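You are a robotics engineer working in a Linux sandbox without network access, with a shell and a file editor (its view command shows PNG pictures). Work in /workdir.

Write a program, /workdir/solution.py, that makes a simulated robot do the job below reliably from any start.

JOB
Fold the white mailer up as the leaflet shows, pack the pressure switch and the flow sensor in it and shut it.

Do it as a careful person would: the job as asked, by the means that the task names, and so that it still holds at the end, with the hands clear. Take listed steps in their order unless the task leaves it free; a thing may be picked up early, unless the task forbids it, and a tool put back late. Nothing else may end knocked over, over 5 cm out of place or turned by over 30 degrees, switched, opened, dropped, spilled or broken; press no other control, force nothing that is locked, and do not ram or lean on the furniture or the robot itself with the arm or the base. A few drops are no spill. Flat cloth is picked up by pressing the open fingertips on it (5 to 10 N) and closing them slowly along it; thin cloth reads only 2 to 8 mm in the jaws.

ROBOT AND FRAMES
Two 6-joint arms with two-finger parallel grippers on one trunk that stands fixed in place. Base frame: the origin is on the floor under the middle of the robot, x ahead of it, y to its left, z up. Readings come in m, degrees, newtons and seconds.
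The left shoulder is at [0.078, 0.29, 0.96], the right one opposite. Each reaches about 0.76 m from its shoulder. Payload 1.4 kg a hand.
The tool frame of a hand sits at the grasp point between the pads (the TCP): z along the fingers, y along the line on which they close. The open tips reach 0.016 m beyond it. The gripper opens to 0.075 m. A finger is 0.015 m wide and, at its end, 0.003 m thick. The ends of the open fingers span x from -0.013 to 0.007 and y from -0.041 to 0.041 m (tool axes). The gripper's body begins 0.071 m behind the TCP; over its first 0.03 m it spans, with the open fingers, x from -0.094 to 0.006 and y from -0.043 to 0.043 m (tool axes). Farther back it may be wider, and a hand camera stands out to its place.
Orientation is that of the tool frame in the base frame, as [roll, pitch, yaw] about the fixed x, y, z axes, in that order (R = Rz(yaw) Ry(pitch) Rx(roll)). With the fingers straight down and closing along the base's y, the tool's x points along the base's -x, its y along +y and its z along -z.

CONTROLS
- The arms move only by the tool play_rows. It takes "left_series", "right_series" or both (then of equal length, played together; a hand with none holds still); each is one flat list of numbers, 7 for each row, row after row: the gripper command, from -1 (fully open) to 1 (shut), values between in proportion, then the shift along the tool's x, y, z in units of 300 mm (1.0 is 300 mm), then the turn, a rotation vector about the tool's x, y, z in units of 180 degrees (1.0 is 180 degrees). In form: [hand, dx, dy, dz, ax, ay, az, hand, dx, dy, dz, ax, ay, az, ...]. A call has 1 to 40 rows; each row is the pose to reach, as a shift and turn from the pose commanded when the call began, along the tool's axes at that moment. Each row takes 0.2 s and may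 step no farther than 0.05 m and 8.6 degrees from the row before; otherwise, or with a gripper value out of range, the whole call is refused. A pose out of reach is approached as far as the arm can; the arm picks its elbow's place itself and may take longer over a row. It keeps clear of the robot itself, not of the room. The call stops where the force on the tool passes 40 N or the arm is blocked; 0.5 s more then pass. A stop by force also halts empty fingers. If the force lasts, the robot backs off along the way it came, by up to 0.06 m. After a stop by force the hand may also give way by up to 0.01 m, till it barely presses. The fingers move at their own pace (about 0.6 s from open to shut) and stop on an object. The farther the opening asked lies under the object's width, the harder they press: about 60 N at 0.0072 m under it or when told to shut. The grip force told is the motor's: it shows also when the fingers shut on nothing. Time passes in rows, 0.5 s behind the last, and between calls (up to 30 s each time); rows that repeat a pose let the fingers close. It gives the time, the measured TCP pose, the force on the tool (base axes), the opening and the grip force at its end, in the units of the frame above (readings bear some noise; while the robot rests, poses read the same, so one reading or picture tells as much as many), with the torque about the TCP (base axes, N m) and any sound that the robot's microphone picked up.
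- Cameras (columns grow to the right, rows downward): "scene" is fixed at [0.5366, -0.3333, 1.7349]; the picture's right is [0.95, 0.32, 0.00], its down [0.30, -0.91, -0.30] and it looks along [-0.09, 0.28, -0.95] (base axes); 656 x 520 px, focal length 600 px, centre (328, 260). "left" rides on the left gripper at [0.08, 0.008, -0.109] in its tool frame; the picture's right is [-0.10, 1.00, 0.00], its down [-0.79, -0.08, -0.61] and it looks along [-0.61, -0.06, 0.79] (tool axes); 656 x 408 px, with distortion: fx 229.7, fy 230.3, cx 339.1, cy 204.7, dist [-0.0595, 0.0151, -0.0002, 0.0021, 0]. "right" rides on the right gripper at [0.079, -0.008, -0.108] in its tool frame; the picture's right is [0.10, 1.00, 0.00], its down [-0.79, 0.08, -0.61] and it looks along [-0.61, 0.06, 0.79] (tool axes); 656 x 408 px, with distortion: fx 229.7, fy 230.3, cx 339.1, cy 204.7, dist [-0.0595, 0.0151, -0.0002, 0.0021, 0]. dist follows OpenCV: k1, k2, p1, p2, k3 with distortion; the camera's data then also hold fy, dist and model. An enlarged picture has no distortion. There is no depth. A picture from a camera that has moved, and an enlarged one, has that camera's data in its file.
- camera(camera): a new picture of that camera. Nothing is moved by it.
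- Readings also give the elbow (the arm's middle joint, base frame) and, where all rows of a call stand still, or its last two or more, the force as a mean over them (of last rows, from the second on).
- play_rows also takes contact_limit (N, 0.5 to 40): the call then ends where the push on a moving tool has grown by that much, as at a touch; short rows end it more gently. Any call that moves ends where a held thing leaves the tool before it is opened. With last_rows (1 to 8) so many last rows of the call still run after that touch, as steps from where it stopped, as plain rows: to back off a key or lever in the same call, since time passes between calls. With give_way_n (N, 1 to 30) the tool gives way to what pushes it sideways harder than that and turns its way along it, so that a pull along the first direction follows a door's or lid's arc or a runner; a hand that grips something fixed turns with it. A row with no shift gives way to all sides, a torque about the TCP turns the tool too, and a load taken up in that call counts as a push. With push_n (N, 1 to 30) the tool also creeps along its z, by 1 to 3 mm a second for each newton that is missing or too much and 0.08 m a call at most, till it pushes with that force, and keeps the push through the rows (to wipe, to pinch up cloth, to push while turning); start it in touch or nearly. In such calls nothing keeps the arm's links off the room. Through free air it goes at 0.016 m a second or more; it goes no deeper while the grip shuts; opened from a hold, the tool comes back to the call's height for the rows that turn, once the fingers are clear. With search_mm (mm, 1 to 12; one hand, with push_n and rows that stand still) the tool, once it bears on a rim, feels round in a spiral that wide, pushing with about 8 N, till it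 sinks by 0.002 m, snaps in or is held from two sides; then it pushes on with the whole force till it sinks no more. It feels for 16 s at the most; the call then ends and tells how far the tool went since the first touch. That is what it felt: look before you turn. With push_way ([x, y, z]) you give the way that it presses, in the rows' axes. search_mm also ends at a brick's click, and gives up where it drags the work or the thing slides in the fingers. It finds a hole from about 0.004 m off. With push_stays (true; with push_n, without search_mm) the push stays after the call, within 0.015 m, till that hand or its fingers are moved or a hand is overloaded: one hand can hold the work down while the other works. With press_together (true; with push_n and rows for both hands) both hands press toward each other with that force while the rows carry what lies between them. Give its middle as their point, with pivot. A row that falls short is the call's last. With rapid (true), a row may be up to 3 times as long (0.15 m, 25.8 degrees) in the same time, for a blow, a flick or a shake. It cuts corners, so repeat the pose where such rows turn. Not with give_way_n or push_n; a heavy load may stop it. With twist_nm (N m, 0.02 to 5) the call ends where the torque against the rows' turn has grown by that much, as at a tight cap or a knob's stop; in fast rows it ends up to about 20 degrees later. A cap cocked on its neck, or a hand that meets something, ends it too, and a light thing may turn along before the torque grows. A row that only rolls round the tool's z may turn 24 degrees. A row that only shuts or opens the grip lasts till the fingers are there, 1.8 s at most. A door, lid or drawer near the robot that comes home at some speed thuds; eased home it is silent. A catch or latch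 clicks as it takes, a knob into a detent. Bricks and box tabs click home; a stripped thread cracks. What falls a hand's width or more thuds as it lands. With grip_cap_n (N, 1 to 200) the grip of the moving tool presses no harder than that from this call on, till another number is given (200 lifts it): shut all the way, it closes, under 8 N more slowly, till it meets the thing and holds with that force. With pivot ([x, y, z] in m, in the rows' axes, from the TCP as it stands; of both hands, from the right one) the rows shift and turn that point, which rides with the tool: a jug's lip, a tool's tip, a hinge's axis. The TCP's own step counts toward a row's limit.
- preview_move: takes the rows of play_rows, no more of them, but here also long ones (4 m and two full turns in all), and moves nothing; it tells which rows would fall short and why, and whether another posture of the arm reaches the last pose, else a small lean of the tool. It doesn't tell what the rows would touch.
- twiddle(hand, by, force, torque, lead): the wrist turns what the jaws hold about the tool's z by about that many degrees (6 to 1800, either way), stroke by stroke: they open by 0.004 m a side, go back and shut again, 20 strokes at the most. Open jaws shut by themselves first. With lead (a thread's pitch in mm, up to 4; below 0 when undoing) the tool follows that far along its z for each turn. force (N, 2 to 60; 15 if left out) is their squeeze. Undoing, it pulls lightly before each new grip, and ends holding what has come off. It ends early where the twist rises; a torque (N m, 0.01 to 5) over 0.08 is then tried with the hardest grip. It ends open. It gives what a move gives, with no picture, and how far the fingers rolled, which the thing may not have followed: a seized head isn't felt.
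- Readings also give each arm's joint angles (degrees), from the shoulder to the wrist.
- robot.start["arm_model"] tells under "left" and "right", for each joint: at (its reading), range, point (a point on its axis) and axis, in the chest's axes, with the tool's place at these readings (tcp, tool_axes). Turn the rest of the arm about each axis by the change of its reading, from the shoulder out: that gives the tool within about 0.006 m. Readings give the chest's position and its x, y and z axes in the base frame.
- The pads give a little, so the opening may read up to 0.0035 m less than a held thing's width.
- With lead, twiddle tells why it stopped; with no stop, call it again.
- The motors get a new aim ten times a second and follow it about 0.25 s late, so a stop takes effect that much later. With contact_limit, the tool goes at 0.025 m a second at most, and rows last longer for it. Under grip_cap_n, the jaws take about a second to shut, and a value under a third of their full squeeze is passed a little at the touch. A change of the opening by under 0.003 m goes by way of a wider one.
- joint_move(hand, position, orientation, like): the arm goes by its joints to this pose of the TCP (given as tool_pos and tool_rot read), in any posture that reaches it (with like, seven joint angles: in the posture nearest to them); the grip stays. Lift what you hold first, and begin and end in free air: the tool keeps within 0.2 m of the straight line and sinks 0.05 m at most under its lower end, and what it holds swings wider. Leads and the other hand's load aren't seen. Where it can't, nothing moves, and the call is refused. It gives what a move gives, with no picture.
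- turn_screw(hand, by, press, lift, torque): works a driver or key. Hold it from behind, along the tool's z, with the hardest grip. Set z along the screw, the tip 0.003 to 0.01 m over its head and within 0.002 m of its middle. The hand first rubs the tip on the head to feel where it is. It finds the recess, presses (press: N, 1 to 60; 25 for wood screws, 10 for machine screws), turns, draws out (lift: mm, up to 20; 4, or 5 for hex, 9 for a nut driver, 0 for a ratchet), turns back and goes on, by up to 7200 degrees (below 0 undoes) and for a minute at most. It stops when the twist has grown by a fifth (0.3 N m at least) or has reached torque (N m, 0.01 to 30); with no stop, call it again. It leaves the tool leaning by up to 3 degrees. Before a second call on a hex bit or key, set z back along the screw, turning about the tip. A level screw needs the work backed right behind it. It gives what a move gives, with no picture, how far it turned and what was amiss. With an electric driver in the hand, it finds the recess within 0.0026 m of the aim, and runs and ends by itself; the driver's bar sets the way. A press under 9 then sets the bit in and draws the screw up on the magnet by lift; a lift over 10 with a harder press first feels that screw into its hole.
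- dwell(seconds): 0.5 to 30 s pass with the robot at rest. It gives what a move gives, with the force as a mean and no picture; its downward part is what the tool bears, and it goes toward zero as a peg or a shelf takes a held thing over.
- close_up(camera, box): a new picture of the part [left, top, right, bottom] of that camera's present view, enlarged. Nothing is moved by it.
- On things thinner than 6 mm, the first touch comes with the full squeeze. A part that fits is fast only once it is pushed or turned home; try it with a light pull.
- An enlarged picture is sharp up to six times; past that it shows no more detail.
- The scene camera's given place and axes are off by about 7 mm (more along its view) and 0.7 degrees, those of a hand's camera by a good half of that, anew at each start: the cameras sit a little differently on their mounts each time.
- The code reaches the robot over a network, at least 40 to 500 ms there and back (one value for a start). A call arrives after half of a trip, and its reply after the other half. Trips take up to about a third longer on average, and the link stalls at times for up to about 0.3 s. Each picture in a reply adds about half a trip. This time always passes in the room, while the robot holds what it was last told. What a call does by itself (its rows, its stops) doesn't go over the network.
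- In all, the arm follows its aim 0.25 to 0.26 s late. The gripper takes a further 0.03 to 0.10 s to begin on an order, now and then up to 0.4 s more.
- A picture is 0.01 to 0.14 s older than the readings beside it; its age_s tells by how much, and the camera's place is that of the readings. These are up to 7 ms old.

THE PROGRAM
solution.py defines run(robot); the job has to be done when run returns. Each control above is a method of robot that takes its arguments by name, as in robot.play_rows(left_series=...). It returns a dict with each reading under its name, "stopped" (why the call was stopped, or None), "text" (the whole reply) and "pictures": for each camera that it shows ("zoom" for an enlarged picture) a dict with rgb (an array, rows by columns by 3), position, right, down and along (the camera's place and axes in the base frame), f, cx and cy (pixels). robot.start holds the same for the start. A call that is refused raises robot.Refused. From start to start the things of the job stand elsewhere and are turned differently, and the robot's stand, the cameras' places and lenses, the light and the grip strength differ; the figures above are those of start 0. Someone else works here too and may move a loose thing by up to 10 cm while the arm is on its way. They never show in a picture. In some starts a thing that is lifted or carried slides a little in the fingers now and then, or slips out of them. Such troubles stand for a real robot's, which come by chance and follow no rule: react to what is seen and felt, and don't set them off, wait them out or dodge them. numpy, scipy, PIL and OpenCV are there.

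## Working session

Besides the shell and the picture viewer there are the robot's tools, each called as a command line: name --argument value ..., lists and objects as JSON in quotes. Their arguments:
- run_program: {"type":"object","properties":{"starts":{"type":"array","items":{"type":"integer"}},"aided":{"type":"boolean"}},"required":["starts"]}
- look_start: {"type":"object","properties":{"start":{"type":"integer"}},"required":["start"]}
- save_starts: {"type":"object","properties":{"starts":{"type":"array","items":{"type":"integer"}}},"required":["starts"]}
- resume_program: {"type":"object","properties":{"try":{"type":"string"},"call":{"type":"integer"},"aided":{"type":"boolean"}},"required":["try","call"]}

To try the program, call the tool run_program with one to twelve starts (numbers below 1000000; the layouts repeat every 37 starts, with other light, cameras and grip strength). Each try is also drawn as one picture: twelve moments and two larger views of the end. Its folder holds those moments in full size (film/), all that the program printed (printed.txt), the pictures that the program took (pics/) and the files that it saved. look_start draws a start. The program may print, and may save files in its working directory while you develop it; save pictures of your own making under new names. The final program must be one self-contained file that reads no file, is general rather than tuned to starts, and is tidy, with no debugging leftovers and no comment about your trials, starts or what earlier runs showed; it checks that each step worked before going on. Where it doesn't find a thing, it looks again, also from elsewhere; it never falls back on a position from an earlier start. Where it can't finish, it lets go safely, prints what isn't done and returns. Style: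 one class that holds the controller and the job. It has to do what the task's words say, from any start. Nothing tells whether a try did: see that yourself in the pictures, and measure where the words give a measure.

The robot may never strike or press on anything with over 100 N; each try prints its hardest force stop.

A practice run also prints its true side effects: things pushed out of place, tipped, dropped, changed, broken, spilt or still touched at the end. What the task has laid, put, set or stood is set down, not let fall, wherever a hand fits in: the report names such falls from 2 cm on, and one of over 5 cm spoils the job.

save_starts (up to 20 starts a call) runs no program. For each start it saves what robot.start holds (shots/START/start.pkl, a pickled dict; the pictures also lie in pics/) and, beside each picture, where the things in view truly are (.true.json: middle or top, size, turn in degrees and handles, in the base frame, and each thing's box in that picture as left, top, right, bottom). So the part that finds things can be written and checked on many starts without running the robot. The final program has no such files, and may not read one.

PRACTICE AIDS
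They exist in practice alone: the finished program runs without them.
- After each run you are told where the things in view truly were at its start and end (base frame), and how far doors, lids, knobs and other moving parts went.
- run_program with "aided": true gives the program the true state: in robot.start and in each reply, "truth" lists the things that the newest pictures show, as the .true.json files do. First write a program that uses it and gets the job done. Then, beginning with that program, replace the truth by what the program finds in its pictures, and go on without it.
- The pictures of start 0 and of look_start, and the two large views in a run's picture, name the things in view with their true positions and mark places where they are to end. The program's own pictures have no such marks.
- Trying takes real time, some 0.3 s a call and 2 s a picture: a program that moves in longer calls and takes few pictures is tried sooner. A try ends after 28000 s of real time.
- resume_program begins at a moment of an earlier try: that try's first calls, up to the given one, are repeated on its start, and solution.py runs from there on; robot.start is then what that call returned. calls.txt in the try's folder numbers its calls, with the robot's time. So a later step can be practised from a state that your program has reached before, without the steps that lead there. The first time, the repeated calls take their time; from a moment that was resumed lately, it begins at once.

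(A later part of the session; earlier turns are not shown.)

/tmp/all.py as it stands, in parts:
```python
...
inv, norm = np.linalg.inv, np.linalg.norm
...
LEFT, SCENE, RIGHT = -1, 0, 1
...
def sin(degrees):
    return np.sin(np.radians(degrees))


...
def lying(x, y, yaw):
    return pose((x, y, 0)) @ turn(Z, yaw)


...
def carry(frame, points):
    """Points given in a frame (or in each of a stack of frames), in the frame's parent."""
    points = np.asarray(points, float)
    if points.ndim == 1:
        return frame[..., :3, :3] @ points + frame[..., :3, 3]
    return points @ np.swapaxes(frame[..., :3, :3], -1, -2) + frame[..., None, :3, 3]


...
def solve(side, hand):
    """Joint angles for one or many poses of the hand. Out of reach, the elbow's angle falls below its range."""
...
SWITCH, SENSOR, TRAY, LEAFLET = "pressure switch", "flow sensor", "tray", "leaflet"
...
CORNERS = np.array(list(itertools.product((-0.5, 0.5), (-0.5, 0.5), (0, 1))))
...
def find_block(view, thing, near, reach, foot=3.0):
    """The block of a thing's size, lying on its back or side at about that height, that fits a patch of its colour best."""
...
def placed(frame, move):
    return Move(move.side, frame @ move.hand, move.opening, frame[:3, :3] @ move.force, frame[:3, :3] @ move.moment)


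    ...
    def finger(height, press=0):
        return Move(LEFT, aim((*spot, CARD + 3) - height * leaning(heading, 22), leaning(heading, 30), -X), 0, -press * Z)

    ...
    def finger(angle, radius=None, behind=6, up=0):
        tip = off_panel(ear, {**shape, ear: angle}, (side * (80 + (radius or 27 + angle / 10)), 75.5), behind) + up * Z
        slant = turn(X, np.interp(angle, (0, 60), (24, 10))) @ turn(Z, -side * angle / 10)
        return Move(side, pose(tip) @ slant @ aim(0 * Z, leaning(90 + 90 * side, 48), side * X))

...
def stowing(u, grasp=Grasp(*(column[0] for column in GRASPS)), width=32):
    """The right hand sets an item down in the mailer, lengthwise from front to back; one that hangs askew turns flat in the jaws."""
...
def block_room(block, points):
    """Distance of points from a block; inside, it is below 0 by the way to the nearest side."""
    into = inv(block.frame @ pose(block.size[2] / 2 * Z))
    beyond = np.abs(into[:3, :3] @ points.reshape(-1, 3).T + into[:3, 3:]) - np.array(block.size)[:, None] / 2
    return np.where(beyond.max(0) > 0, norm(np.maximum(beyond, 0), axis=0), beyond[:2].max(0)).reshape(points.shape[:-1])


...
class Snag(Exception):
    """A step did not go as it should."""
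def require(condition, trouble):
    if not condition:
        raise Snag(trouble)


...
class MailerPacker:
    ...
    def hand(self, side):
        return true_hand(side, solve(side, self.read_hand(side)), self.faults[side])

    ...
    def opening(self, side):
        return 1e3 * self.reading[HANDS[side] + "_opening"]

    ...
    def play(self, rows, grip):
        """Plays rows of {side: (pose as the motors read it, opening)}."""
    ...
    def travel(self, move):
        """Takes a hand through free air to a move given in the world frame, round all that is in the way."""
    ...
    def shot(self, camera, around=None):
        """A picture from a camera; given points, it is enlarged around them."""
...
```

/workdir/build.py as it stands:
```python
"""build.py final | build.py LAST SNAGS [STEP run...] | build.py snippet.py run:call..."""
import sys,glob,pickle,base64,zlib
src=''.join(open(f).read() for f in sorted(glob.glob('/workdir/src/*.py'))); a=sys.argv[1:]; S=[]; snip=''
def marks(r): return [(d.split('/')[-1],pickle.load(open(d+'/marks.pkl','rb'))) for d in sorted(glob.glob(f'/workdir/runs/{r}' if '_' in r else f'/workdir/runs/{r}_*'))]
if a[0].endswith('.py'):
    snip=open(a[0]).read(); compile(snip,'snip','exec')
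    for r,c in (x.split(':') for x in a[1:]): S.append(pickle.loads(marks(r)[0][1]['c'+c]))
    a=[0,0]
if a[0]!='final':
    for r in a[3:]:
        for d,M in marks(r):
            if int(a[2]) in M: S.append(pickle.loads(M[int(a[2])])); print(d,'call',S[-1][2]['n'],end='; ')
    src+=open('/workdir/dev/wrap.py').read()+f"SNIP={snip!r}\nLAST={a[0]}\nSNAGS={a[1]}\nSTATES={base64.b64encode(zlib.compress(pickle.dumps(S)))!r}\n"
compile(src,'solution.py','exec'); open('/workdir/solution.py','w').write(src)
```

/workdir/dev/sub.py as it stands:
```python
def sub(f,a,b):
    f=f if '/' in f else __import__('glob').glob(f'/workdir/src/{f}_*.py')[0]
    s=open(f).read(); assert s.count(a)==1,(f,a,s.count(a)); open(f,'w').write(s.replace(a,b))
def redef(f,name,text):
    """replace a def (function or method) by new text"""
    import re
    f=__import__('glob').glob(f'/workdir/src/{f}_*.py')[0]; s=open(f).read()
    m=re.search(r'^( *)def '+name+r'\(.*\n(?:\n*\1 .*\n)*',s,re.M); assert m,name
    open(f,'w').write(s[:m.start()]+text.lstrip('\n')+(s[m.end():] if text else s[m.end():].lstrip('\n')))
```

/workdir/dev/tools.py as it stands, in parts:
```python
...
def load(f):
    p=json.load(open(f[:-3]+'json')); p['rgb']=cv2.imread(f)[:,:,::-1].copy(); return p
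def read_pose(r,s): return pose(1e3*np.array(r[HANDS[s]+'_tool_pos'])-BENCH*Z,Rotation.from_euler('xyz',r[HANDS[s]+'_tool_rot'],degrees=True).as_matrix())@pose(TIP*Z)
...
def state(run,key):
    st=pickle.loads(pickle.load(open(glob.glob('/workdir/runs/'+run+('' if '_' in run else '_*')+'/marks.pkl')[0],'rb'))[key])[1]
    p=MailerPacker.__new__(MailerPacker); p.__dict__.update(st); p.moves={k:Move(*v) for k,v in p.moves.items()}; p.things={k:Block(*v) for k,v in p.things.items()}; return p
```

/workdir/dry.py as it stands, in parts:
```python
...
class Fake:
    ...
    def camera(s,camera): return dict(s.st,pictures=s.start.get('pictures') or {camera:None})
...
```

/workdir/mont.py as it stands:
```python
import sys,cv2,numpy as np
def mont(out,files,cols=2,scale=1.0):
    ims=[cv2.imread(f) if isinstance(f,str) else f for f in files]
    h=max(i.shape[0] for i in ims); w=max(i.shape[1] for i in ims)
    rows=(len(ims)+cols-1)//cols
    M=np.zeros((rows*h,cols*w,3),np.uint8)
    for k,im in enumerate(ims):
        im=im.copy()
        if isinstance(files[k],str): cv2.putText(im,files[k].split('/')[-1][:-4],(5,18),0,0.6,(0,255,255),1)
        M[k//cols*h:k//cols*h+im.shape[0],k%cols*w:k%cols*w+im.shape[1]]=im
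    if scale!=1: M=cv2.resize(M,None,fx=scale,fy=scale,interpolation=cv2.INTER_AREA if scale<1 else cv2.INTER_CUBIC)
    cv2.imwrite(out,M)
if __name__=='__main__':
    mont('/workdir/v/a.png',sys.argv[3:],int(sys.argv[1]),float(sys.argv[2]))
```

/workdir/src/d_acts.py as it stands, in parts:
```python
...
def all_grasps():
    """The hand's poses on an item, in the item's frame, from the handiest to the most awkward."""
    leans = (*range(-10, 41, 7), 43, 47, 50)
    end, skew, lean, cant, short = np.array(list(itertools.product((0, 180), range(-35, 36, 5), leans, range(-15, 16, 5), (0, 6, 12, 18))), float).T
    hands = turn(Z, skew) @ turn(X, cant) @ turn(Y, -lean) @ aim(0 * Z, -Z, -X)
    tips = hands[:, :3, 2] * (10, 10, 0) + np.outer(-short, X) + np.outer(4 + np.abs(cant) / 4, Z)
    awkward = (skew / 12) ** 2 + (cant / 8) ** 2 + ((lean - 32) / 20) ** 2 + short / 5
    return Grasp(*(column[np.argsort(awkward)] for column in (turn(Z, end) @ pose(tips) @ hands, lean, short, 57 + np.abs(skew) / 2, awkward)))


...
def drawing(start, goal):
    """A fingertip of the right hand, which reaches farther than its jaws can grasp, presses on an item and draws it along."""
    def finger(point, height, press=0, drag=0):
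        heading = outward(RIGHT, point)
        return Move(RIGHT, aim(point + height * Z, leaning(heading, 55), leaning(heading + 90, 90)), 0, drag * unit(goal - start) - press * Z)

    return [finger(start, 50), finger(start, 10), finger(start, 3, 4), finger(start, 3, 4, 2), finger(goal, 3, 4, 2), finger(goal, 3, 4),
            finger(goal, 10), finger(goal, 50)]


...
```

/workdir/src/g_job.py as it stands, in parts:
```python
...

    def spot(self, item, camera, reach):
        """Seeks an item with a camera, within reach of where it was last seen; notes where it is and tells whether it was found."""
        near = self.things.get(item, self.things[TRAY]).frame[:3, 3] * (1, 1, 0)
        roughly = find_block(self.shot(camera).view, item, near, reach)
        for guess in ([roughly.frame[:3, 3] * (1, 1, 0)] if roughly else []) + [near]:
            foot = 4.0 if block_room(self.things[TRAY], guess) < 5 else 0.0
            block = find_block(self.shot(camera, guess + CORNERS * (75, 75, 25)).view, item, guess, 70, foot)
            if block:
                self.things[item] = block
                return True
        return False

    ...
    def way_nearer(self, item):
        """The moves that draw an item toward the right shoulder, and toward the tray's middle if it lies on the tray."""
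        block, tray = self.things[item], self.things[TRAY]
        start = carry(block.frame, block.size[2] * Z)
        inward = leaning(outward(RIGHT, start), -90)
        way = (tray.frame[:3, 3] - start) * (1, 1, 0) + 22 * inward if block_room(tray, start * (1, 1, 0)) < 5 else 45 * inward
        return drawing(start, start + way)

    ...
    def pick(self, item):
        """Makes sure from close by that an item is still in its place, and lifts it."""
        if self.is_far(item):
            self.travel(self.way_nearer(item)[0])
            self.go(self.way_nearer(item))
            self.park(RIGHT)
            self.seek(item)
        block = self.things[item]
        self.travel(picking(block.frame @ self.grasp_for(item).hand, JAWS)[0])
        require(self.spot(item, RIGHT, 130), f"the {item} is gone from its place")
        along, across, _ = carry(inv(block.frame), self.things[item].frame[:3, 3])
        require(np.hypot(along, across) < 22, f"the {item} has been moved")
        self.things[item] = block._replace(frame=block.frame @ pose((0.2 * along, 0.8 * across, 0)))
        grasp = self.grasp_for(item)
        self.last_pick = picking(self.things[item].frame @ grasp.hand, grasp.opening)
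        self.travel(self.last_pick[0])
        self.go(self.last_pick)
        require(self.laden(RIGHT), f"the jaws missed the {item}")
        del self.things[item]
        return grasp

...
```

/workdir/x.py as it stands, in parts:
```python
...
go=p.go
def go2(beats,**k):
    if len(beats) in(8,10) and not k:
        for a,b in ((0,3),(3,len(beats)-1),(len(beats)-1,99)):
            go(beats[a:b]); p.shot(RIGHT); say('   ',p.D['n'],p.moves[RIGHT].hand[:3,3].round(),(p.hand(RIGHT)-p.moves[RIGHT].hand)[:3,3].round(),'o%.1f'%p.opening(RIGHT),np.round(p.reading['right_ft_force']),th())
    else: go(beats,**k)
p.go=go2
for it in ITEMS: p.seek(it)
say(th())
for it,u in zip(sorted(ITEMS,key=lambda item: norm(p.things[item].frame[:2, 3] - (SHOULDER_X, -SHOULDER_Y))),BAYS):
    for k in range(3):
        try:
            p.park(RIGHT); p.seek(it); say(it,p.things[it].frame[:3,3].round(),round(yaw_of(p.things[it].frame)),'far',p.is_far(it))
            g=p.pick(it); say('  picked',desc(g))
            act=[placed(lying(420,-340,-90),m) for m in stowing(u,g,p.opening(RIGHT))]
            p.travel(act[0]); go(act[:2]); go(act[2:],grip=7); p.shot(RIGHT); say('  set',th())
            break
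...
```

View /workdir/v/a.png

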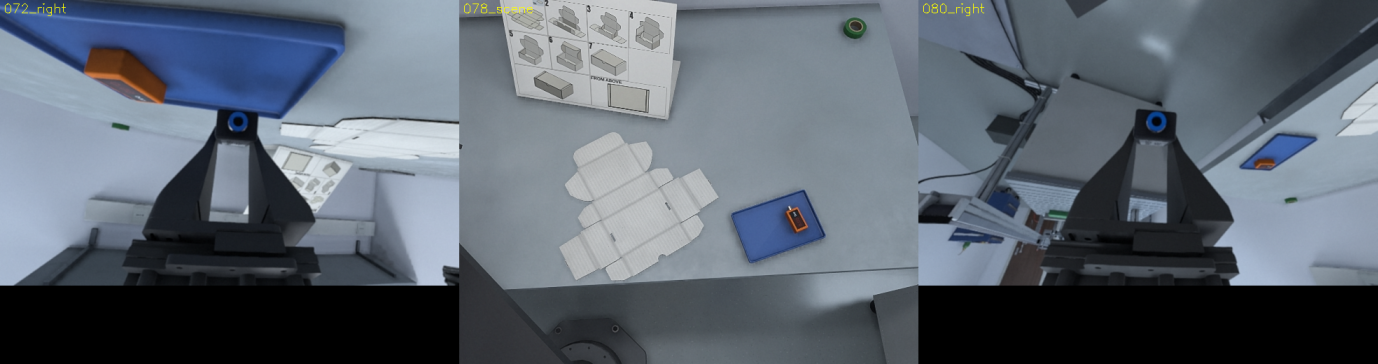

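```bash
cd /workdir && cat > /tmp/e.py <<'E'
exec(open('dev/sub.py').read())
sub('g','foot = 4.0 if block_room(self.things[TRAY], guess) < 5 else 0.0\n            block = find_block(self.shot(camera, guess + CORNERS * (75, 75, 25)).view, item, guess, 70, foot)',
 'block = find_block(self.shot(camera, guess + CORNERS * (75, 75, 25)).view, item, guess, 70, 4.0 * self.on_tray(guess))')
sub('g','if block_room(tray, start * (1, 1, 0)) < 5 else','if self.on_tray(start) else')
sub('g','    def spot(self','''    def on_tray(self, point):
        tray = self.things[TRAY]
        return (2 * np.abs(carry(inv(tray.frame), point)) < tray.size)[:2].all()

    def spot(self''')
sub('d','''finger(start, 3, 4), finger(start, 3, 4, 2), finger(goal, 3, 4, 2), finger(goal, 3, 4),''','''finger(start, 3, 4), finger(start, 3, 7, 5), finger(goal, 3, 7, 5), finger(goal, 3, 4),''')
sub('d','np.outer(4 + np.abs(cant) / 4, Z)','np.outer(2 + 5 * sin(lean) + np.abs(cant) / 4, Z)')
sub('g','''        self.go(self.last_pick)
        require(self.laden''','''        self.go(self.last_pick[:-1])
        if self.opening(RIGHT) > block.size[1] + 2.5:
            self.go(self.last_pick[2:3] * 3 + self.last_pick[1::-1])
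            raise Snag(f"the {item} sat askew in the jaws")
        self.go(self.last_pick[-1:])
        require(self.laden''')
E
python3 /tmp/e.py; python3 - <<'E'
s=open('/workdir/x.py').read()
s=s.replace("len(beats) in(8,10)","len(beats) in(8,)").replace("((0,3),(3,len(beats)-1),(len(beats)-1,99))","((0,3),(3,4),(4,5),(5,99))")
s=s.replace("p.travel(act[0]); go(act[:2])","""
            try: p.travel(act[0])
            except Snag: say(p.reading['text'][:900],p.hand(RIGHT)[:3,3],log)
            act=[placed(lying(*carry(p.frame,(0,60,0))[:2],-60),m) for m in stowing(u,g,p.opening(RIGHT))]
            p.travel(act[0]); go(act[:2])""")
s=s.replace("p.go=go2","""p.go=go2
log=[]; rar=p.rest_as_read; play=p.play
def r2(side):
    log.append(p.reading['text'][:700]); rar(side)
def play2(rows,grip):
    log[:]=[[solve(RIGHT,r[RIGHT][0]).round().tolist() for r in rows if RIGHT in r]]; play(rows,grip)
p.rest_as_read=r2; p.play=play2""")
open('/workdir/x.py','w').write(s)
E
python3 build.py x.py
```

```text
(no output)
```

run_program --starts '[21,10,20]' --aided true

```text
start 21: the program ran to its end; ended at 193 s after 94 calls; force stops 0; side effects: flow sensor on the floor; pressure switch is still touched; flow sensor was dropped, not set down; flow sensor was let fall 90 cm into its place; picture: runs/113_start21/film.png
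truly, at the start (base frame, m): white mailer middle [0.272, 0.122, 0.741], turned -20.0 degrees; pressure switch middle [0.673, -0.011, 0.754], turned 109.0 degrees; white mailer inside top [0.273, 0.125, 0.743], turned -20.0 degrees; flow sensor middle [0.586, -0.033, 0.754], turned 99.0 degrees; white mailer back wall middle [0.3, 0.196, 0.741], turned to -0.0 degrees (shut 90.0, open 0.0); white mailer lid middle [0.327, 0.268, 0.741], turned to -0.0 degrees (shut 90.0, open 0.0); white mailer right lid wing middle [0.413, 0.237, 0.741], turned to 0.0 degrees (shut 90.0, open 0.0); white mailer right back ear middle [0.395, 0.159, 0.741], turned to 0.0 degrees (shut 90.0, open 0.0); white mailer left lid wing middle [0.241, 0.301, 0.741], turned to 0.0 degrees (shut 90.0, open 0.0); white mailer tuck flap middle [0.352, 0.337, 0.741], turned to -0.0 degrees (shut 90.0, open 0.0); white mailer left back ear middle [0.203, 0.23, 0.741], turned to 0.0 degrees (shut 90.0, open 0.0); white mailer right outer wall middle [0.376, 0.083, 0.741], turned to -0.0 degrees (shut 90.0, open 0.0); white mailer left outer wall middle [0.168, 0.16, 0.741], turned to -0.0 degrees (shut 90.0, open 0.0); white mailer right wall top middle [0.405, 0.072, 0.741], turned to -0.0 degrees (shut 90.0, open 0.0); white mailer left wall top middle [0.139, 0.171, 0.741], turned to -0.0 degrees (shut 90.0, open 0.0); white mailer front wall middle [0.244, 0.048, 0.741], turned to 0.0 degrees (shut 90.0, open 0.0)
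truly, at the end (base frame, m): white mailer middle [0.272, 0.122, 0.741], turned -20.0 degrees; pressure switch middle [0.301, 0.155, 0.813], turned 30.0 degrees; white mailer inside top [0.273, 0.125, 0.743], turned -20.0 degrees; flow sensor middle [0.227, -0.368, 0.01], turned -25.0 degrees; white mailer back wall middle [0.3, 0.196, 0.741], turned to -0.0 degrees (shut 90.0, open 0.0); white mailer right back ear middle [0.395, 0.159, 0.741], turned to 0.0 degrees (shut 90.0, open 0.0); white mailer right outer wall middle [0.376, 0.083, 0.741], turned to -0.0 degrees (shut 90.0, open 0.0); white mailer lid middle [0.327, 0.268, 0.741], turned to -0.0 degrees (shut 90.0, open 0.0); white mailer front wall middle [0.244, 0.048, 0.741], turned to 0.0 degrees (shut 90.0, open 0.0); white mailer left back ear middle [0.203, 0.23, 0.741], turned to 0.0 degrees (shut 90.0, open 0.0); white mailer right wall top middle [0.405, 0.072, 0.741], turned to -0.0 degrees (shut 90.0, open 0.0); white mailer left outer wall middle [0.168, 0.16, 0.741], turned to -0.0 degrees (shut 90.0, open 0.0); white mailer right lid wing middle [0.413, 0.237, 0.741], turned to 0.0 degrees (shut 90.0, open 0.0); white mailer right front ear middle [0.341, 0.013, 0.741], turned to -0.0 degrees (shut 90.0, open 0.0); white mailer left lid wing middle [0.241, 0.301, 0.741], turned to 0.0 degrees (shut 90.0, open 0.0); white mailer right inner wall middle [0.433, 0.062, 0.741], turned to -0.0 degrees (shut 90.0, open 0.0)
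truly, parts that move: white mailer back wall turns from 90 (shut) to 0 (open) degrees: -0 at the start, -0 to -0 on the way, -0 at the end; white mailer lid turns from 90 (shut) to 0 (open) degrees: -0 at the start, -0 to -0 on the way, -0 at the end; white mailer right lid wing turns from 90 (shut) to 0 (open) degrees: 0 at the start, 0 to 0 on the way, 0 at the end; white mailer right back ear turns from 90 (shut) to 0 (open) degrees: 0 at the start, 0 to 0 on the way, 0 at the end; white mailer left lid wing turns from 90 (shut) to 0 (open) degrees: 0 at the start, 0 to 0 on the way, 0 at the end; white mailer tuck flap turns from 90 (shut) to 0 (open) degrees: -0 at the start, -0 to -0 on the way, -0 at the end; white mailer left back ear turns from 90 (shut) to 0 (open) degrees: 0 at the start, 0 to 0 on the way, 0 at the end; white mailer right outer wall turns from 90 (shut) to 0 (open) degrees: -0 at the start, -0 to -0 on the way, -0 at the end

start 10: the program ran to its end; ended at 151 s after 92 calls; force stops 0; side effects: none; picture: runs/113_start10/film.png
truly, at the start (base frame, m): white mailer middle [0.327, 0.071, 0.741], turned -36.0 degrees; pressure switch middle [0.711, -0.062, 0.754], turned 151.0 degrees; white mailer inside top [0.33, 0.074, 0.743], turned -36.0 degrees; flow sensor middle [0.661, -0.137, 0.754], turned 141.0 degrees; white mailer left back ear middle [0.29, 0.194, 0.741], turned to 0.0 degrees (shut 90.0, open 0.0); white mailer back wall middle [0.374, 0.135, 0.741], turned to -0.0 degrees (shut 90.0, open 0.0); white mailer left outer wall middle [0.237, 0.136, 0.741], turned to -0.0 degrees (shut 90.0, open 0.0); white mailer left wall top middle [0.212, 0.154, 0.741], turned to -0.0 degrees (shut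 90.0, open 0.0); white mailer left inner wall middle [0.188, 0.172, 0.741], turned to -0.0 degrees (shut 90.0, open 0.0); white mailer left front ear middle [0.199, 0.068, 0.741], turned to -0.0 degrees (shut 90.0, open 0.0); white mailer left lid wing middle [0.345, 0.252, 0.741], turned to 0.0 degrees (shut 90.0, open 0.0); white mailer front wall middle [0.281, 0.007, 0.741], turned to 0.0 degrees (shut 90.0, open 0.0); white mailer lid middle [0.419, 0.198, 0.741], turned to -0.0 degrees (shut 90.0, open 0.0); white mailer right front ear middle [0.365, -0.052, 0.741], turned to -0.0 degrees (shut 90.0, open 0.0); white mailer right back ear middle [0.456, 0.074, 0.741], turned to 0.0 degrees (shut 90.0, open 0.0); white mailer right outer wall middle [0.417, 0.006, 0.741], turned to -0.0 degrees (shut 90.0, open 0.0)
truly, at the end (base frame, m): white mailer middle [0.327, 0.071, 0.742], turned -36.0 degrees; pressure switch middle [0.381, 0.105, 0.753], turned -151.0 degrees; white mailer inside top [0.33, 0.074, 0.743], turned -36.0 degrees; flow sensor middle [0.354, 0.149, 0.753], turned -150.0 degrees; white mailer back wall middle [0.374, 0.135, 0.741], turned to 0.0 degrees (shut 90.0, open 0.0); white mailer right back ear middle [0.456, 0.074, 0.742], turned to 0.0 degrees (shut 90.0, open 0.0); white mailer right outer wall middle [0.417, 0.006, 0.742], turned to 0.0 degrees (shut 90.0, open 0.0); white mailer front wall middle [0.281, 0.007, 0.742], turned to -0.0 degrees (shut 90.0, open 0.0); white mailer lid middle [0.419, 0.198, 0.742], turned to 0.0 degrees (shut 90.0, open 0.0); white mailer left back ear middle [0.29, 0.194, 0.742], turned to 0.0 degrees (shut 90.0, open 0.0); white mailer right wall top middle [0.442, -0.012, 0.742], turned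 to -0.0 degrees (shut 90.0, open 0.0); white mailer left outer wall middle [0.237, 0.136, 0.742], turned to 0.0 degrees (shut 90.0, open 0.0); white mailer right front ear middle [0.365, -0.052, 0.742], turned to 0.0 degrees (shut 90.0, open 0.0); white mailer right lid wing middle [0.494, 0.144, 0.742], turned to 0.0 degrees (shut 90.0, open 0.0); white mailer right inner wall middle [0.467, -0.03, 0.742], turned to -0.0 degrees (shut 90.0, open 0.0); white mailer left wall top middle [0.212, 0.154, 0.742], turned to -0.0 degrees (shut 90.0, open 0.0)
truly, parts that move: white mailer left back ear turns from 90 (shut) to 0 (open) degrees: 0 at the start, 0 to 0 on the way, 0 at the end; white mailer back wall turns from 90 (shut) to 0 (open) degrees: -0 at the start, -0 to -0 on the way, 0 at the end; white mailer left outer wall turns from 90 (shut) to 0 (open) degrees: -0 at the start, -0 to -0 on the way, 0 at the end; white mailer left wall top turns from 90 (shut) to 0 (open) degrees: -0 at the start, -0 to -0 on the way, -0 at the end; white mailer left inner wall turns from 90 (shut) to 0 (open) degrees: -0 at the start, -0 to -0 on the way, -0 at the end; white mailer left front ear turns from 90 (shut) to 0 (open) degrees: -0 at the start, -0 to -0 on the way, -0 at the end; white mailer left lid wing turns from 90 (shut) to 0 (open) degrees: 0 at the start, 0 to 0 on the way, 0 at the end; white mailer front wall turns from 90 (shut) to 0 (open) degrees: 0 at the start, 0 to 0 on the way, -0 at the end

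start 20: the program ran to its end; ended at 248 s after 163 calls; force stops 1, the hardest at 136 N; side effects: flow sensor on the floor; flow sensor was dropped, not set down; flow sensor was let fall 92 cm into its place; picture: runs/113_start20/film.png
truly, at the start (base frame, m): white mailer middle [0.482, 0.092, 0.741], turned -17.0 degrees; pressure switch middle [0.738, -0.186, 0.754], turned 65.0 degrees; white mailer inside top [0.483, 0.096, 0.743], turned -17.0 degrees; flow sensor middle [0.66, -0.141, 0.754], turned 55.0 degrees; white mailer front wall middle [0.459, 0.017, 0.741], turned to 0.0 degrees (shut 90.0, open 0.0); white mailer left front ear middle [0.361, 0.048, 0.741], turned to -0.0 degrees (shut 90.0, open 0.0); white mailer right front ear middle [0.557, -0.012, 0.741], turned to -0.0 degrees (shut 90.0, open 0.0); white mailer left lid wing middle [0.439, 0.269, 0.741], turned to 0.0 degrees (shut 90.0, open 0.0); white mailer left outer wall middle [0.375, 0.124, 0.741], turned to -0.0 degrees (shut 90.0, open 0.0); white mailer left wall top middle [0.346, 0.133, 0.741], turned to -0.0 degrees (shut 90.0, open 0.0); white mailer tuck flap middle [0.549, 0.312, 0.741], turned to -0.0 degrees (shut 90.0, open 0.0); white mailer left inner wall middle [0.317, 0.142, 0.741], turned to -0.0 degrees (shut 90.0, open 0.0); white mailer right outer wall middle [0.588, 0.06, 0.741], turned to -0.0 degrees (shut 90.0, open 0.0); white mailer left back ear middle [0.406, 0.196, 0.741], turned to 0.0 degrees (shut 90.0, open 0.0); mailer leaflet middle [0.704, 0.463, 0.873], turned -58.0 degrees; white mailer lid middle [0.527, 0.242, 0.741], turned to -0.0 degrees (shut 90.0, open 0.0)
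truly, at the end (base frame, m): white mailer middle [0.482, 0.092, 0.741], turned -17.0 degrees; pressure switch middle [0.68, -0.162, 0.754], turned 68.0 degrees; white mailer inside top [0.483, 0.096, 0.743], turned -17.0 degrees; flow sensor middle [0.251, -0.386, 0.01], turned -25.0 degrees; calibration tray middle [0.698, -0.165, 0.746], turned 61.0 degrees; white mailer right front ear middle [0.557, -0.012, 0.741], turned to -0.0 degrees (shut 90.0, open 0.0); white mailer right inner wall middle [0.646, 0.042, 0.741], turned to -0.0 degrees (shut 90.0, open 0.0); white mailer right wall top middle [0.617, 0.051, 0.741], turned to -0.0 degrees (shut 90.0, open 0.0); white mailer right outer wall middle [0.588, 0.06, 0.741], turned to -0.0 degrees (shut 90.0, open 0.0); white mailer front wall middle [0.459, 0.017, 0.741], turned to 0.0 degrees (shut 90.0, open 0.0); white mailer left lid wing middle [0.439, 0.269, 0.741], turned to 0.0 degrees (shut 90.0, open 0.0); white mailer right back ear middle [0.602, 0.136, 0.741], turned to 0.0 degrees (shut 90.0, open 0.0); white mailer left back ear middle [0.406, 0.196, 0.741], turned to 0.0 degrees (shut 90.0, open 0.0); white mailer left inner wall middle [0.317, 0.142, 0.741], turned to -0.0 degrees (shut 90.0, open 0.0); white mailer left wall top middle [0.346, 0.133, 0.741], turned to -0.0 degrees (shut 90.0, open 0.0); white mailer left outer wall middle [0.375, 0.124, 0.741], turned to -0.0 degrees (shut 90.0, open 0.0)
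truly, parts that move: white mailer front wall turns from 90 (shut) to 0 (open) degrees: 0 at the start, 0 to 0 on the way, 0 at the end; white mailer left front ear turns from 90 (shut) to 0 (open) degrees: -0 at the start, -0 to -0 on the way, -0 at the end; white mailer right front ear turns from 90 (shut) to 0 (open) degrees: -0 at the start, -0 to -0 on the way, -0 at the end; white mailer left lid wing turns from 90 (shut) to 0 (open) degrees: 0 at the start, 0 to 0 on the way, 0 at the end; white mailer left outer wall turns from 90 (shut) to 0 (open) degrees: -0 at the start, -0 to -0 on the way, -0 at the end; white mailer left wall top turns from 90 (shut) to 0 (open) degrees: -0 at the start, -0 to -0 on the way, -0 at the end; white mailer tuck flap turns from 90 (shut) to 0 (open) degrees: -0 at the start, -0 to -0 on the way, -0 at the end; white mailer left inner wall turns from 90 (shut) to 0 (open) degrees: -0 at the start, -0 to -0 on the way, -0 at the end
```

```bash
cd /workdir; for d in runs/113_*; do echo "# $d"; grep -v "MOVED\|  cal\|LOOK" $d/out.txt | cut -c1-1700; done
```

```text
# runs/113_start10
sens(661 -137 14 y141 t0) swit(711 -62 14 y151 t0)
flow sensor [ 661. -134.    3.] 140 far False
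  picked sk  5 ca  5 le 43 sh 0
  set sens(354 149 13 y-150 t0) swit(713 -59 14 y151 t0)
pressure switch [717. -58.   4.] 151 far True
    71 [717. -58.  27.] [-2.  1. -3.] o0.0 [-5. -2.  6.] tray(690 -97 6 y147 t0) sens(354 149 13 y-150 t0) swit(713 -59 14 y151 t0)
    73 [717. -58.  27.] [-2. -2. -6.] o0.0 [2. 1. 8.] tray(690 -97 6 y147 t0) sens(354 149 13 y-150 t0) swit(713 -59 14 y151 t0)
    75 [ 664. -112.   27.] [-13.  -8. -23.] o0.0 [2. 1. 2.] tray(687 -99 6 y147 t0) sens(354 149 13 y-150 t0) swit(709 -62 14 y151 t0)
    77 [ 664. -112.   74.] [ 1. -2. -1.] o0.0 [ 3.  1. -1.] tray(687 -99 6 y147 t0) sens(354 149 13 y-150 t0) swit(709 -62 14 y151 t0)
  picked sk 15 ca 15 le 50 sh12
  set sens(354 149 13 y-150 t0) swit(381 105 13 y-151 t0)
== end t=150 cpu=33
# runs/113_start20
sens(660 -141 14 y55 t0) swit(738 -186 14 y65 t0)
flow sensor [ 658. -136.    4.] 55 far False
  picked sk  0 ca -5 le 47 sh 0
SNAG a place is out of reach
flow sensor [ 569. -171.    0.] 30 far False
   ! 74 heard thud
SNAG the flow sensor is gone from its place
SNAG the flow sensor was not found
pressure switch [ 734. -185.    4.] 65 far True
    135 [ 734. -185.   27.] [ 1.  2. -1.] o0.0 [-6. -1.  6.] tray(698 -165 6 y61 t0) sens(251 -386 -730 y-25 t0) swit(738 -186 14 y65 t0)
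    137 [ 734. -185.   27.] [-1.  5. -4.] o0.0 [ 2. -1.  9.] tray(698 -165 6 y61 t0) sens(251 -386 -730 y-25 t0) swit(738 -185 14 y65 t0)
    139 [ 674. -163.   27.] [-2.  6. -3.] o0.0 [ 3. -0.  6.] tray(698 -165 6 y61 t0) sens(251 -386 -730 y-25 t0) swit(681 -162 14 y68 t0)
    141 [ 674. -163.   74.] [-0.  1. -1.] o0.0 [ 3.  1. -2.] tray(698 -165 6 y61 t0) sens(251 -386 -730 y-25 t0) swit(680 -162 14 y68 t0)
SNAG the jaws missed the pressure switch
   ! 152 stopped stopped in row 16 (right hand): the force on the tool passed
SNAG stopped in row 16 (right hand): the force on the tool passed its limit at 136 N (the readings are from after the stop); the commanded pose is now the measured one
pressure switch [ 678. -162.    4.] 68 far False
SNAG the jaws missed the pressure switch
== end t=248 cpu=52
# runs/113_start21
sens(586 -33 14 y99 t0) swit(673 -11 14 y109 t0)
flow sensor [584. -32.   4.] 100 far False
  picked sk -5 ca -5 le 39 sh 0
   ! 64 right hand o row 1 (row 1: the arm would meet the robot's body; short by 
  set sens(272 203 78 y32 t3) swit(673 -11 14 y109 t0)
pressure switch [672. -10.   3.] 109 far True
    72 [672. -10.  27.] [ 4.  2. 11.] o27.4 [-1.  0.  8.] tray(631 -23 6 y105 t0) sens(669 3 49 y-30 t67) swit(674 -10 15 y109 t4)
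    74 [672. -10.  27.] [2. 2. 7.] o27.4 [-2. -1. 12.] tray(631 -23 6 y105 t0) sens(669 3 48 y-30 t67) swit(674 -10 14 y109 t0)
    76 [609. -43.  27.] [-6.  0. -9.] o27.4 [4. 2. 5.] tray(631 -23 6 y105 t0) sens(597 -31 28 y-31 t65) swit(677 -9 14 y112 t0)
    78 [609. -43.  74.] [-1.  1. -2.] o27.4 [ 2.  1. -2.] tray(630 -23 6 y105 t0) sens(600 -31 77 y-31 t65) swit(677 -9 14 y112 t0)
   ! 82 heard thud
  picked sk-35 ca-15 le 50 sh 0
   ! 92 right hand o row 1 (row 1: the arm would meet the robot's body; short by 
  set sens(227 -368 -730 y-25 t0) swit(301 155 73 y30 t12)
== end t=192 cpu=33
```

```bash
cd /workdir && sed -n 141,163p runs/113_start20/calls.txt | tr '\n' ';'; cat > solution.py <<'E'
import numpy as np
def run(robot):
    r=robot.start
    print({k:r[k] for k in r if k.startswith('right') or k.startswith('chest')})
    r=robot.camera(camera='scene'); r=robot.camera(camera='right'); r=robot.camera(camera='left')
E
python3 - <<'E'
exec(open('dev/tools.py').read())
M=pickle.load(open('runs/113_start20/marks.pkl','rb')); k=list(M)[-1]; p=state('113_start20',k); print(k,p.faults[1],p.faults[-1],p.faults[0])
r=p.reading; print(r['right_joint angles'],solve(RIGHT,read_pose(r,RIGHT)),r['chest position'])
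import glob
for f in sorted(glob.glob('runs/113_start20/pics/*_right.json'))[-7:]:
    j=json.load(open(f)); print(f[-14:],{k:np.round(v,3).tolist() for k,v in j.items() if k in('position','along')})
E
```

```text
141 212.6 s camera;142 216.5 s play_rows;143 216.7 s camera;144 217.1 s close_up;145 221.0 s play_rows;146 221.2 s camera;147 221.6 s camera;148 222.0 s close_up;149 223.7 s play_rows;150 227.8 s play_rows;151 229.3 s play_rows;152 233.5 s play_rows;153 234.4 s joint_move;154 235.4 s joint_move;155 235.6 s camera;156 235.9 s close_up;157 240.1 s play_rows;158 240.3 s camera;159 240.7 s camera;160 241.0 s close_up;161 242.7 s play_rows;162 246.9 s play_rows;163 248.4 s play_rows;c41 [  0.4   1.   -0.9  -6.5  -0.4   3.2   1.5  -7.1  15.3  -0.1   0.2   0.1 -28.3  -7.2  10.5] [ 0.4 -0.   0.1  1.9  1.9 -0.5 -1.6 -2.2 -3.6  0.1  0.2  0.1  8.5  1.6  2.7] [ 0.7 -6.1  3.1  0.6  0.2 -0.6]
[-25.1, -15.1, 0.0, 125.3, 59.5, 90.2, 0.3] [-25.1 -15.1 125.3  59.5  90.3   0.3] [-0.0, -0.0001, 0.9601]
155_right.json {'position': [0.631, -0.119, 0.81], 'along': [0.748, -0.482, -0.456]}
157_right.json {'position': [0.567, -0.104, 0.81], 'along': [0.774, -0.436, -0.46]}
160_right.json {'position': [0.568, -0.107, 0.858], 'along': [0.768, -0.451, -0.455]}
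165_right.json {'position': [0.59, -0.3, 0.826], 'along': [0.536, 0.835, -0.121]}
166_right.json {'position': [0.59, -0.3, 0.826], 'along': [0.536, 0.835, -0.121]}
178_right.json {'position': [0.59, -0.302, 0.827], 'along': [0.535, 0.836, -0.123]}
179_right.json {'position': [0.59, -0.302, 0.826], 'along': [0.535, 0.836, -0.123]}
```

resume_program --try "113_start20" --call 150 --aided true

```text
start 20: the program ran to its end; ended at 229 s after 3 calls; force stops 0; side effects: flow sensor on the floor; pressure switch is still touched; flow sensor was dropped, not set down; flow sensor was let fall 92 cm into its place; picture: runs/114_start20/film.png
truly, at the start (base frame, m): white mailer middle [0.482, 0.092, 0.741], turned -17.0 degrees; pressure switch middle [0.738, -0.186, 0.754], turned 65.0 degrees; white mailer inside top [0.483, 0.096, 0.743], turned -17.0 degrees; flow sensor middle [0.66, -0.141, 0.754], turned 55.0 degrees; white mailer front wall middle [0.459, 0.017, 0.741], turned to 0.0 degrees (shut 90.0, open 0.0); white mailer left front ear middle [0.361, 0.048, 0.741], turned to -0.0 degrees (shut 90.0, open 0.0); white mailer right front ear middle [0.557, -0.012, 0.741], turned to -0.0 degrees (shut 90.0, open 0.0); white mailer left lid wing middle [0.439, 0.269, 0.741], turned to 0.0 degrees (shut 90.0, open 0.0); white mailer left outer wall middle [0.375, 0.124, 0.741], turned to -0.0 degrees (shut 90.0, open 0.0); white mailer left wall top middle [0.346, 0.133, 0.741], turned to -0.0 degrees (shut 90.0, open 0.0); white mailer tuck flap middle [0.549, 0.312, 0.741], turned to -0.0 degrees (shut 90.0, open 0.0); white mailer left inner wall middle [0.317, 0.142, 0.741], turned to -0.0 degrees (shut 90.0, open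 0.0); white mailer right outer wall middle [0.588, 0.06, 0.741], turned to -0.0 degrees (shut 90.0, open 0.0); white mailer left back ear middle [0.406, 0.196, 0.741], turned to 0.0 degrees (shut 90.0, open 0.0); mailer leaflet middle [0.704, 0.463, 0.873], turned -58.0 degrees; white mailer lid middle [0.527, 0.242, 0.741], turned to -0.0 degrees (shut 90.0, open 0.0)
truly, at the end (base frame, m): white mailer middle [0.482, 0.092, 0.741], turned -17.0 degrees; pressure switch middle [0.68, -0.162, 0.754], turned 68.0 degrees; white mailer inside top [0.483, 0.096, 0.743], turned -17.0 degrees; calibration tray middle [0.698, -0.165, 0.746], turned 61.0 degrees; white mailer right front ear middle [0.557, -0.012, 0.741], turned to -0.0 degrees (shut 90.0, open 0.0); white mailer right inner wall middle [0.646, 0.042, 0.741], turned to -0.0 degrees (shut 90.0, open 0.0); white mailer right wall top middle [0.617, 0.051, 0.741], turned to -0.0 degrees (shut 90.0, open 0.0); white mailer right outer wall middle [0.588, 0.06, 0.741], turned to -0.0 degrees (shut 90.0, open 0.0); white mailer front wall middle [0.459, 0.017, 0.741], turned to 0.0 degrees (shut 90.0, open 0.0); white mailer left lid wing middle [0.439, 0.269, 0.741], turned to 0.0 degrees (shut 90.0, open 0.0); white mailer right back ear middle [0.602, 0.136, 0.741], turned to 0.0 degrees (shut 90.0, open 0.0); white mailer left back ear middle [0.406, 0.196, 0.741], turned to 0.0 degrees (shut 90.0, open 0.0); white mailer left inner wall middle [0.317, 0.142, 0.741], turned to -0.0 degrees (shut 90.0, open 0.0); white mailer left wall top middle [0.346, 0.133, 0.741], turned to -0.0 degrees (shut 90.0, open 0.0); white mailer left outer wall middle [0.375, 0.124, 0.741], turned to -0.0 degrees (shut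 90.0, open 0.0); white mailer tuck flap middle [0.549, 0.312, 0.741], turned to -0.0 degrees (shut 90.0, open 0.0)
truly, parts that move: white mailer front wall turns from 90 (shut) to 0 (open) degrees: 0 at the start, 0 to 0 on the way, 0 at the end; white mailer left front ear turns from 90 (shut) to 0 (open) degrees: -0 at the start, -0 to -0 on the way, -0 at the end; white mailer right front ear turns from 90 (shut) to 0 (open) degrees: -0 at the start, -0 to -0 on the way, -0 at the end; white mailer left lid wing turns from 90 (shut) to 0 (open) degrees: 0 at the start, 0 to 0 on the way, 0 at the end; white mailer left outer wall turns from 90 (shut) to 0 (open) degrees: -0 at the start, -0 to -0 on the way, -0 at the end; white mailer left wall top turns from 90 (shut) to 0 (open) degrees: -0 at the start, -0 to -0 on the way, -0 at the end; white mailer tuck flap turns from 90 (shut) to 0 (open) degrees: -0 at the start, -0 to -0 on the way, -0 at the end; white mailer left inner wall turns from 90 (shut) to 0 (open) degrees: -0 at the start, -0 to -0 on the way, -0 at the end
{'right_tool_pos': [0.7076, -0.1652, 0.7609], 'right_tool_rot': [-163.3, 48.2, -107.5], 'right_ft_force': [5.6, 0.4, 5.5], 'right_mean force': [4.88, 0.32, 3.18], 'right_wrist_torque': [0.02, -0.01, -0.03], 'right_opening': 0.0, 'right_grip_force': 40.3, 'right_joint angles': [6.4, 82.0, 0.0, 31.1, 26.1, 57.5, -46.3], 'right_elbow': [0.3399, -0.2691, 0.997], "right joints allow a turn about the tool's z of": [10.0, -70.0], 'chest position': [-0.0001, -0.0001, 0.9601], 'chest axes': [[1.0, 0.0, 0.0001], [0.0, 1.0, 0.0], [-0.0001, 0.0, 1.0]]}
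```

```bash
cd /workdir && ls runs/114_start20/pics; python3 mont.py 3 0.75 runs/114_start20/pics/*_scene.png runs/114_start20/pics/*_right.png runs/113_start20/pics/166_right.png; grep "cal" runs/111_start20/out.txt runs/112_start20/out.txt runs/113_start20/out.txt; python3 - <<'E'
exec(open('dev/tools.py').read())
for r in ('111_start20','112_start20','111_start21','111_start10','111_start14','111_start31','111_start1','111_start4','111_start17','112_start12','112_start16','112_start36'):
    M=pickle.load(open(f'runs/{r}/marks.pkl','rb')); k=list(M)[-1]; p=state(r,k); print(r,p.faults[1],p.faults[-1])
E
sed -n 351,430p src/f_class.py
```

```text
179_scene.json
179_scene.png
180_right.json
180_right.png
181_left.json
181_left.png
runs/111_start20/out.txt:   cal 9 [ 1.9  1.8 -0.5  2.2] [ 0. -0. -0. -0.]
runs/112_start20/out.txt:   cal 9 [ 2.   1.8 -0.6  2.7] [0. 0. 0. 0.]
runs/113_start20/out.txt:   cal 9 [ 1.9  1.9 -0.5  2.7] [-0.  0.  0.  0.]
111_start20 [  0.3   0.8  -0.9  -6.4  -0.6   3.1   1.9  -6.2  15.   -0.    0.2   0.1 -27.9  -7.    8.4] [ 0.4 -0.   0.   1.9  1.8 -0.5 -1.6 -2.1 -4.   0.1  0.2  0.2  8.3  1.3  2.2]
112_start20 [  0.3   0.8  -1.2  -6.1  -0.4   3.3   1.4  -6.7  15.4   0.    0.2   0.1 -28.7  -7.4   8. ] [ 0.4 -0.   0.   2.   1.8 -0.6 -1.8 -1.9 -3.8  0.1  0.2  0.2  8.8  1.7  2.7]
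111_start21 [-0.1  0.3  0.1  4.1  1.  -2.5 -2.5 -2.3  4.2 -0.1 -0.   0.  16.4 -0.8  0.3] [  0.   -0.3  -0.   -3.2  -0.6   1.1   2.    1.1   8.8   0.5  -0.1  -0.2 -12.2   2.    3.3]
111_start10 [-0.9  0.1  0.3 -1.  -3.1  0.9  0.3 -1.6 -3.  -0.  -0.2 -0.2  0.8 -6.7  2.9] [-0.2  0.2  0.9 -1.8 -0.5  1.   3.6 -1.6  3.9 -0.6 -0.1 -0.2 -1.1  1.4  9.3]
111_start14 [-0.1 -0.2  0.1  2.5 -0.7 -1.4 -2.6  0.1  1.4  0.1 -0.   0.1  8.6 -3.  -0.7] [ 0.   0.   0.1 -0.8  0.1  0.2 -0.3 -1.5  4.5  0.1  0.1  0.  -4.7 -0.3  3.5]
111_start31 [ -0.6   0.2  -0.2   0.2  -3.5  -2.7   0.7   1.1 -12.2   0.2  -0.2  -0.2  -0.7  -6.    0.6] [-0.2 -0.3 -0.2  2.3  0.1 -1.5  1.  -3.4  5.8  0.2 -0.1 -0.1  2.3 -2.9 -1.1]
111_start1 [-0.2  0.4 -0.   0.7 -1.4 -0.9 -1.1  3.8 -3.1 -0.5 -0.2 -0.1  5.2 -2.1  3. ] [  0.4  -0.5  -0.2  -2.7   1.8   2.5   2.2   1.5  -4.   -0.2  -0.2  -0.2 -14.2  -0.8   1.5]
111_start4 [ 0.2 -0.2 -0.1  2.4  0.4 -1.7 -2.8 -5.9 -1.3  0.1 -0.   0.   8.7 -4.7  0.6] [ 0.2 -0.4  0.3 -1.9 -0.7 -1.5 -1.  -2.  -2.6  0.3 -0.3 -0.2 -6.3 -2.2  2. ]
111_start17 [-0.3 -0.1  0.1 -0.5 -3.1 -1.5 -0.9 -2.1  3.4  0.2 -0.1 -0.1  4.2  0.4  2.1] [-0.1 -0.6  0.1 -1.   0.4  1.3  1.6  0.9 10.6  0.2 -0.2 -0.2 -4.6  6.1  0.1]
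112_start12 [ 0.1  0.4 -0.4 -0.5 -2.2 -0.4 -1.5  0.4  0.8 -0.3  0.1  0.1  2.7 -2.9  1.9] [ 0.1 -0.5 -0.5  1.5  2.4  2.5  2.3  0.2  5.2 -0.3  0.  -0.1  1.8 -1.6 -2.9]
112_start16 [-0.3  0.  -0.2  0.  -1.8 -4.7 -0.4 -2.3  0.2 -0.3 -0.1 -0.1 -1.9 -4.7  0.9] [-0.5 -0.1 -0.4  2.2 -2.6  0.1 -1.6  5.7 10.2  0.4 -0.1 -0.   4.8  2.7 -2.5]
112_start36 [ 0.7  0.2 -0.4 -2.   2.2 -1.3 -0.2 -1.9  8.9 -0.1 -0.2 -0.2 -1.2  0.2  3.8] [ 0.6 -0.4  0.1 -1.5  0.6  1.1 -2.2 -1.   7.  -0.  -0.3 -0.2  3.4  2.6  1.5]
    def vantage(self, side, target):
        """A steep view of a point from a place that the hand can well get to."""
        moves = [viewpoint(side, target, outward(side, target) + heading, lean, distance)
                 for lean, distance, heading in itertools.product(range(15, 70, 10), (380, 460, 560), (0, -25, 25))]
        return moves[np.argmax(np.minimum(self.view_leeway(side, moves), 1))]

    def view_leeway(self, side, moves):
        joints = solve(side, np.array([move.hand for move in moves]))
        balls = hull(side, joints)
        room = np.minimum(self.things_room(balls, BALL_RADII), arms_room(balls, self.balls(-side)))
        return np.min([joint_room(joints).min(1) / 4, room / 45, own_room(balls) / 35], 0)

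    def calibration_views(self, side):
        """Views of the blank from postures as unlike each other as may be."""
        moves = []
        for heading, lean, distance, roll, x, y in self.chance.uniform((-45, 0, 270, -65, -25, 15), (45, 60, 360, 65, 25, 65), (600, 6)):
            target = carry(self.frame, (x, y, 0))
            moves.append(viewpoint(side, target, outward(side, target) + heading, lean, distance, roll))
        joints = solve(side, np.array([move.hand for move in moves]))
        good = np.flatnonzero(self.view_leeway(side, moves) > 1)
        require(len(good) > 8, "there is no room to look at the blank")
        chosen = [good[norm(joints[good] - joints[good].mean(0), axis=1).argmin()]]
        while len(chosen) < 8:
            chosen.append(good[norm((joints[good, None] - joints[chosen]) * (1, 1, 1, 1, 1, 0.6), axis=2).min(1).argmax()])
        return [moves[k] for k in chosen[:1] + sorted(chosen[1:], key=lambda k: joints[k, 5])]

    def calibrate(self, shots):
        """Finds the faults of arms and cameras, and the blank's place, that make all shots of the flat blank agree; tells whether there are such."""
        spread = np.concatenate(list(FAULT_SPREAD.values()))

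        def unpack(numbers):
            return dict(zip(FAULT_SPREAD, np.split(numbers[3:] * spread, (15, 30))))

        def misses(numbers):
            faults, blank = unpack(numbers), lying(*numbers[:3])
            eyes = [true_camera(s.camera, s.joints, s.mount, faults[s.camera]) for s in shots]
            return [pixels(s.view._replace(pose=eye), carry(blank, s.flat)) - s.pixel for s, eye in zip(shots, eyes)]

        first = np.r_[self.place, np.concatenate(list(self.faults.values())) / spread]
        best = least_squares(lambda numbers: np.r_[0.7 * np.vstack(misses(numbers)).ravel(), numbers[3:]], first, loss="soft_l1", f_scale=2).x
        agree = np.abs(best[3:]).max() < 4.5 and all(np.median(norm(miss, axis=1)) < 3 for miss in misses(best))
        if agree:
            self.faults, self.shape = unpack(best), dict(zip(PLACE, best[:3]))
        return agree

    def blank_in(self, shot, reach, swing=180):
        """A shot with the blank's edges marked in it, as a list of one; or an empty list."""
        lean = 0.7 if shot.camera == SCENE else 3.5
        sight = find_mailer(shot.view, self.shape, {"z": 12, "tip": lean, "roll": lean}, reach, swing)
        sight = fit([shot.view], sight.shape, {"x": 4, "y": 4, "yaw": 2, "z": 6, "tip": lean / 2, "roll": lean / 2})
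        edges = visible_edges(shot.view, sight.shape)
        seen = np.flatnonzero(matches([shot.view], sight.shape)[0] > 0.5)[::12]
        return [shot._replace(flat=edges.flat[seen], pixel=edges.pixel[seen])] if sight.agreement > 0.7 and sight.count > 120 else []

    def survey(self):
        """Finds the blank and what stands around it, and measures the arms and cameras against the blank."""
        self.forget_faults()
        self.park_both()
        shots = self.blank_in(self.shot(SCENE), 360)
        for side in [] if shots else HANDS:
            self.travel(viewpoint(side, np.array([400., 0, 0]), 40 * side, 30, 480))
            shots += self.blank_in(self.shot(side), 360)
            self.park(side)
        require(shots, "the mailer was not found")
        self.shape = fit_blank(shots[0])
        self.find_surroundings()
        shots = self.blank_in(self.shot(SCENE, card_points(self.shape)), 60, 24) or shots
        for side in HANDS:
            for move in self.calibration_views(side):
                with contextlib.suppress(Snag):
                    self.travel(move)
                    more = shots + self.blank_in(self.shot(side), 100, 24)
                    shots = more if self.calibrate(more) else shots
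            self.park(side)
            require(sum(shot.camera == side for shot in shots) >= 5, f"the {HANDS[side]} camera did not make the blank out")
        require(self.look() < 4, "the pictures of the blank do not agree")
        self.find_surroundings()

    def find_surroundings(self):
        self.things.pop(TRAY, None)
```

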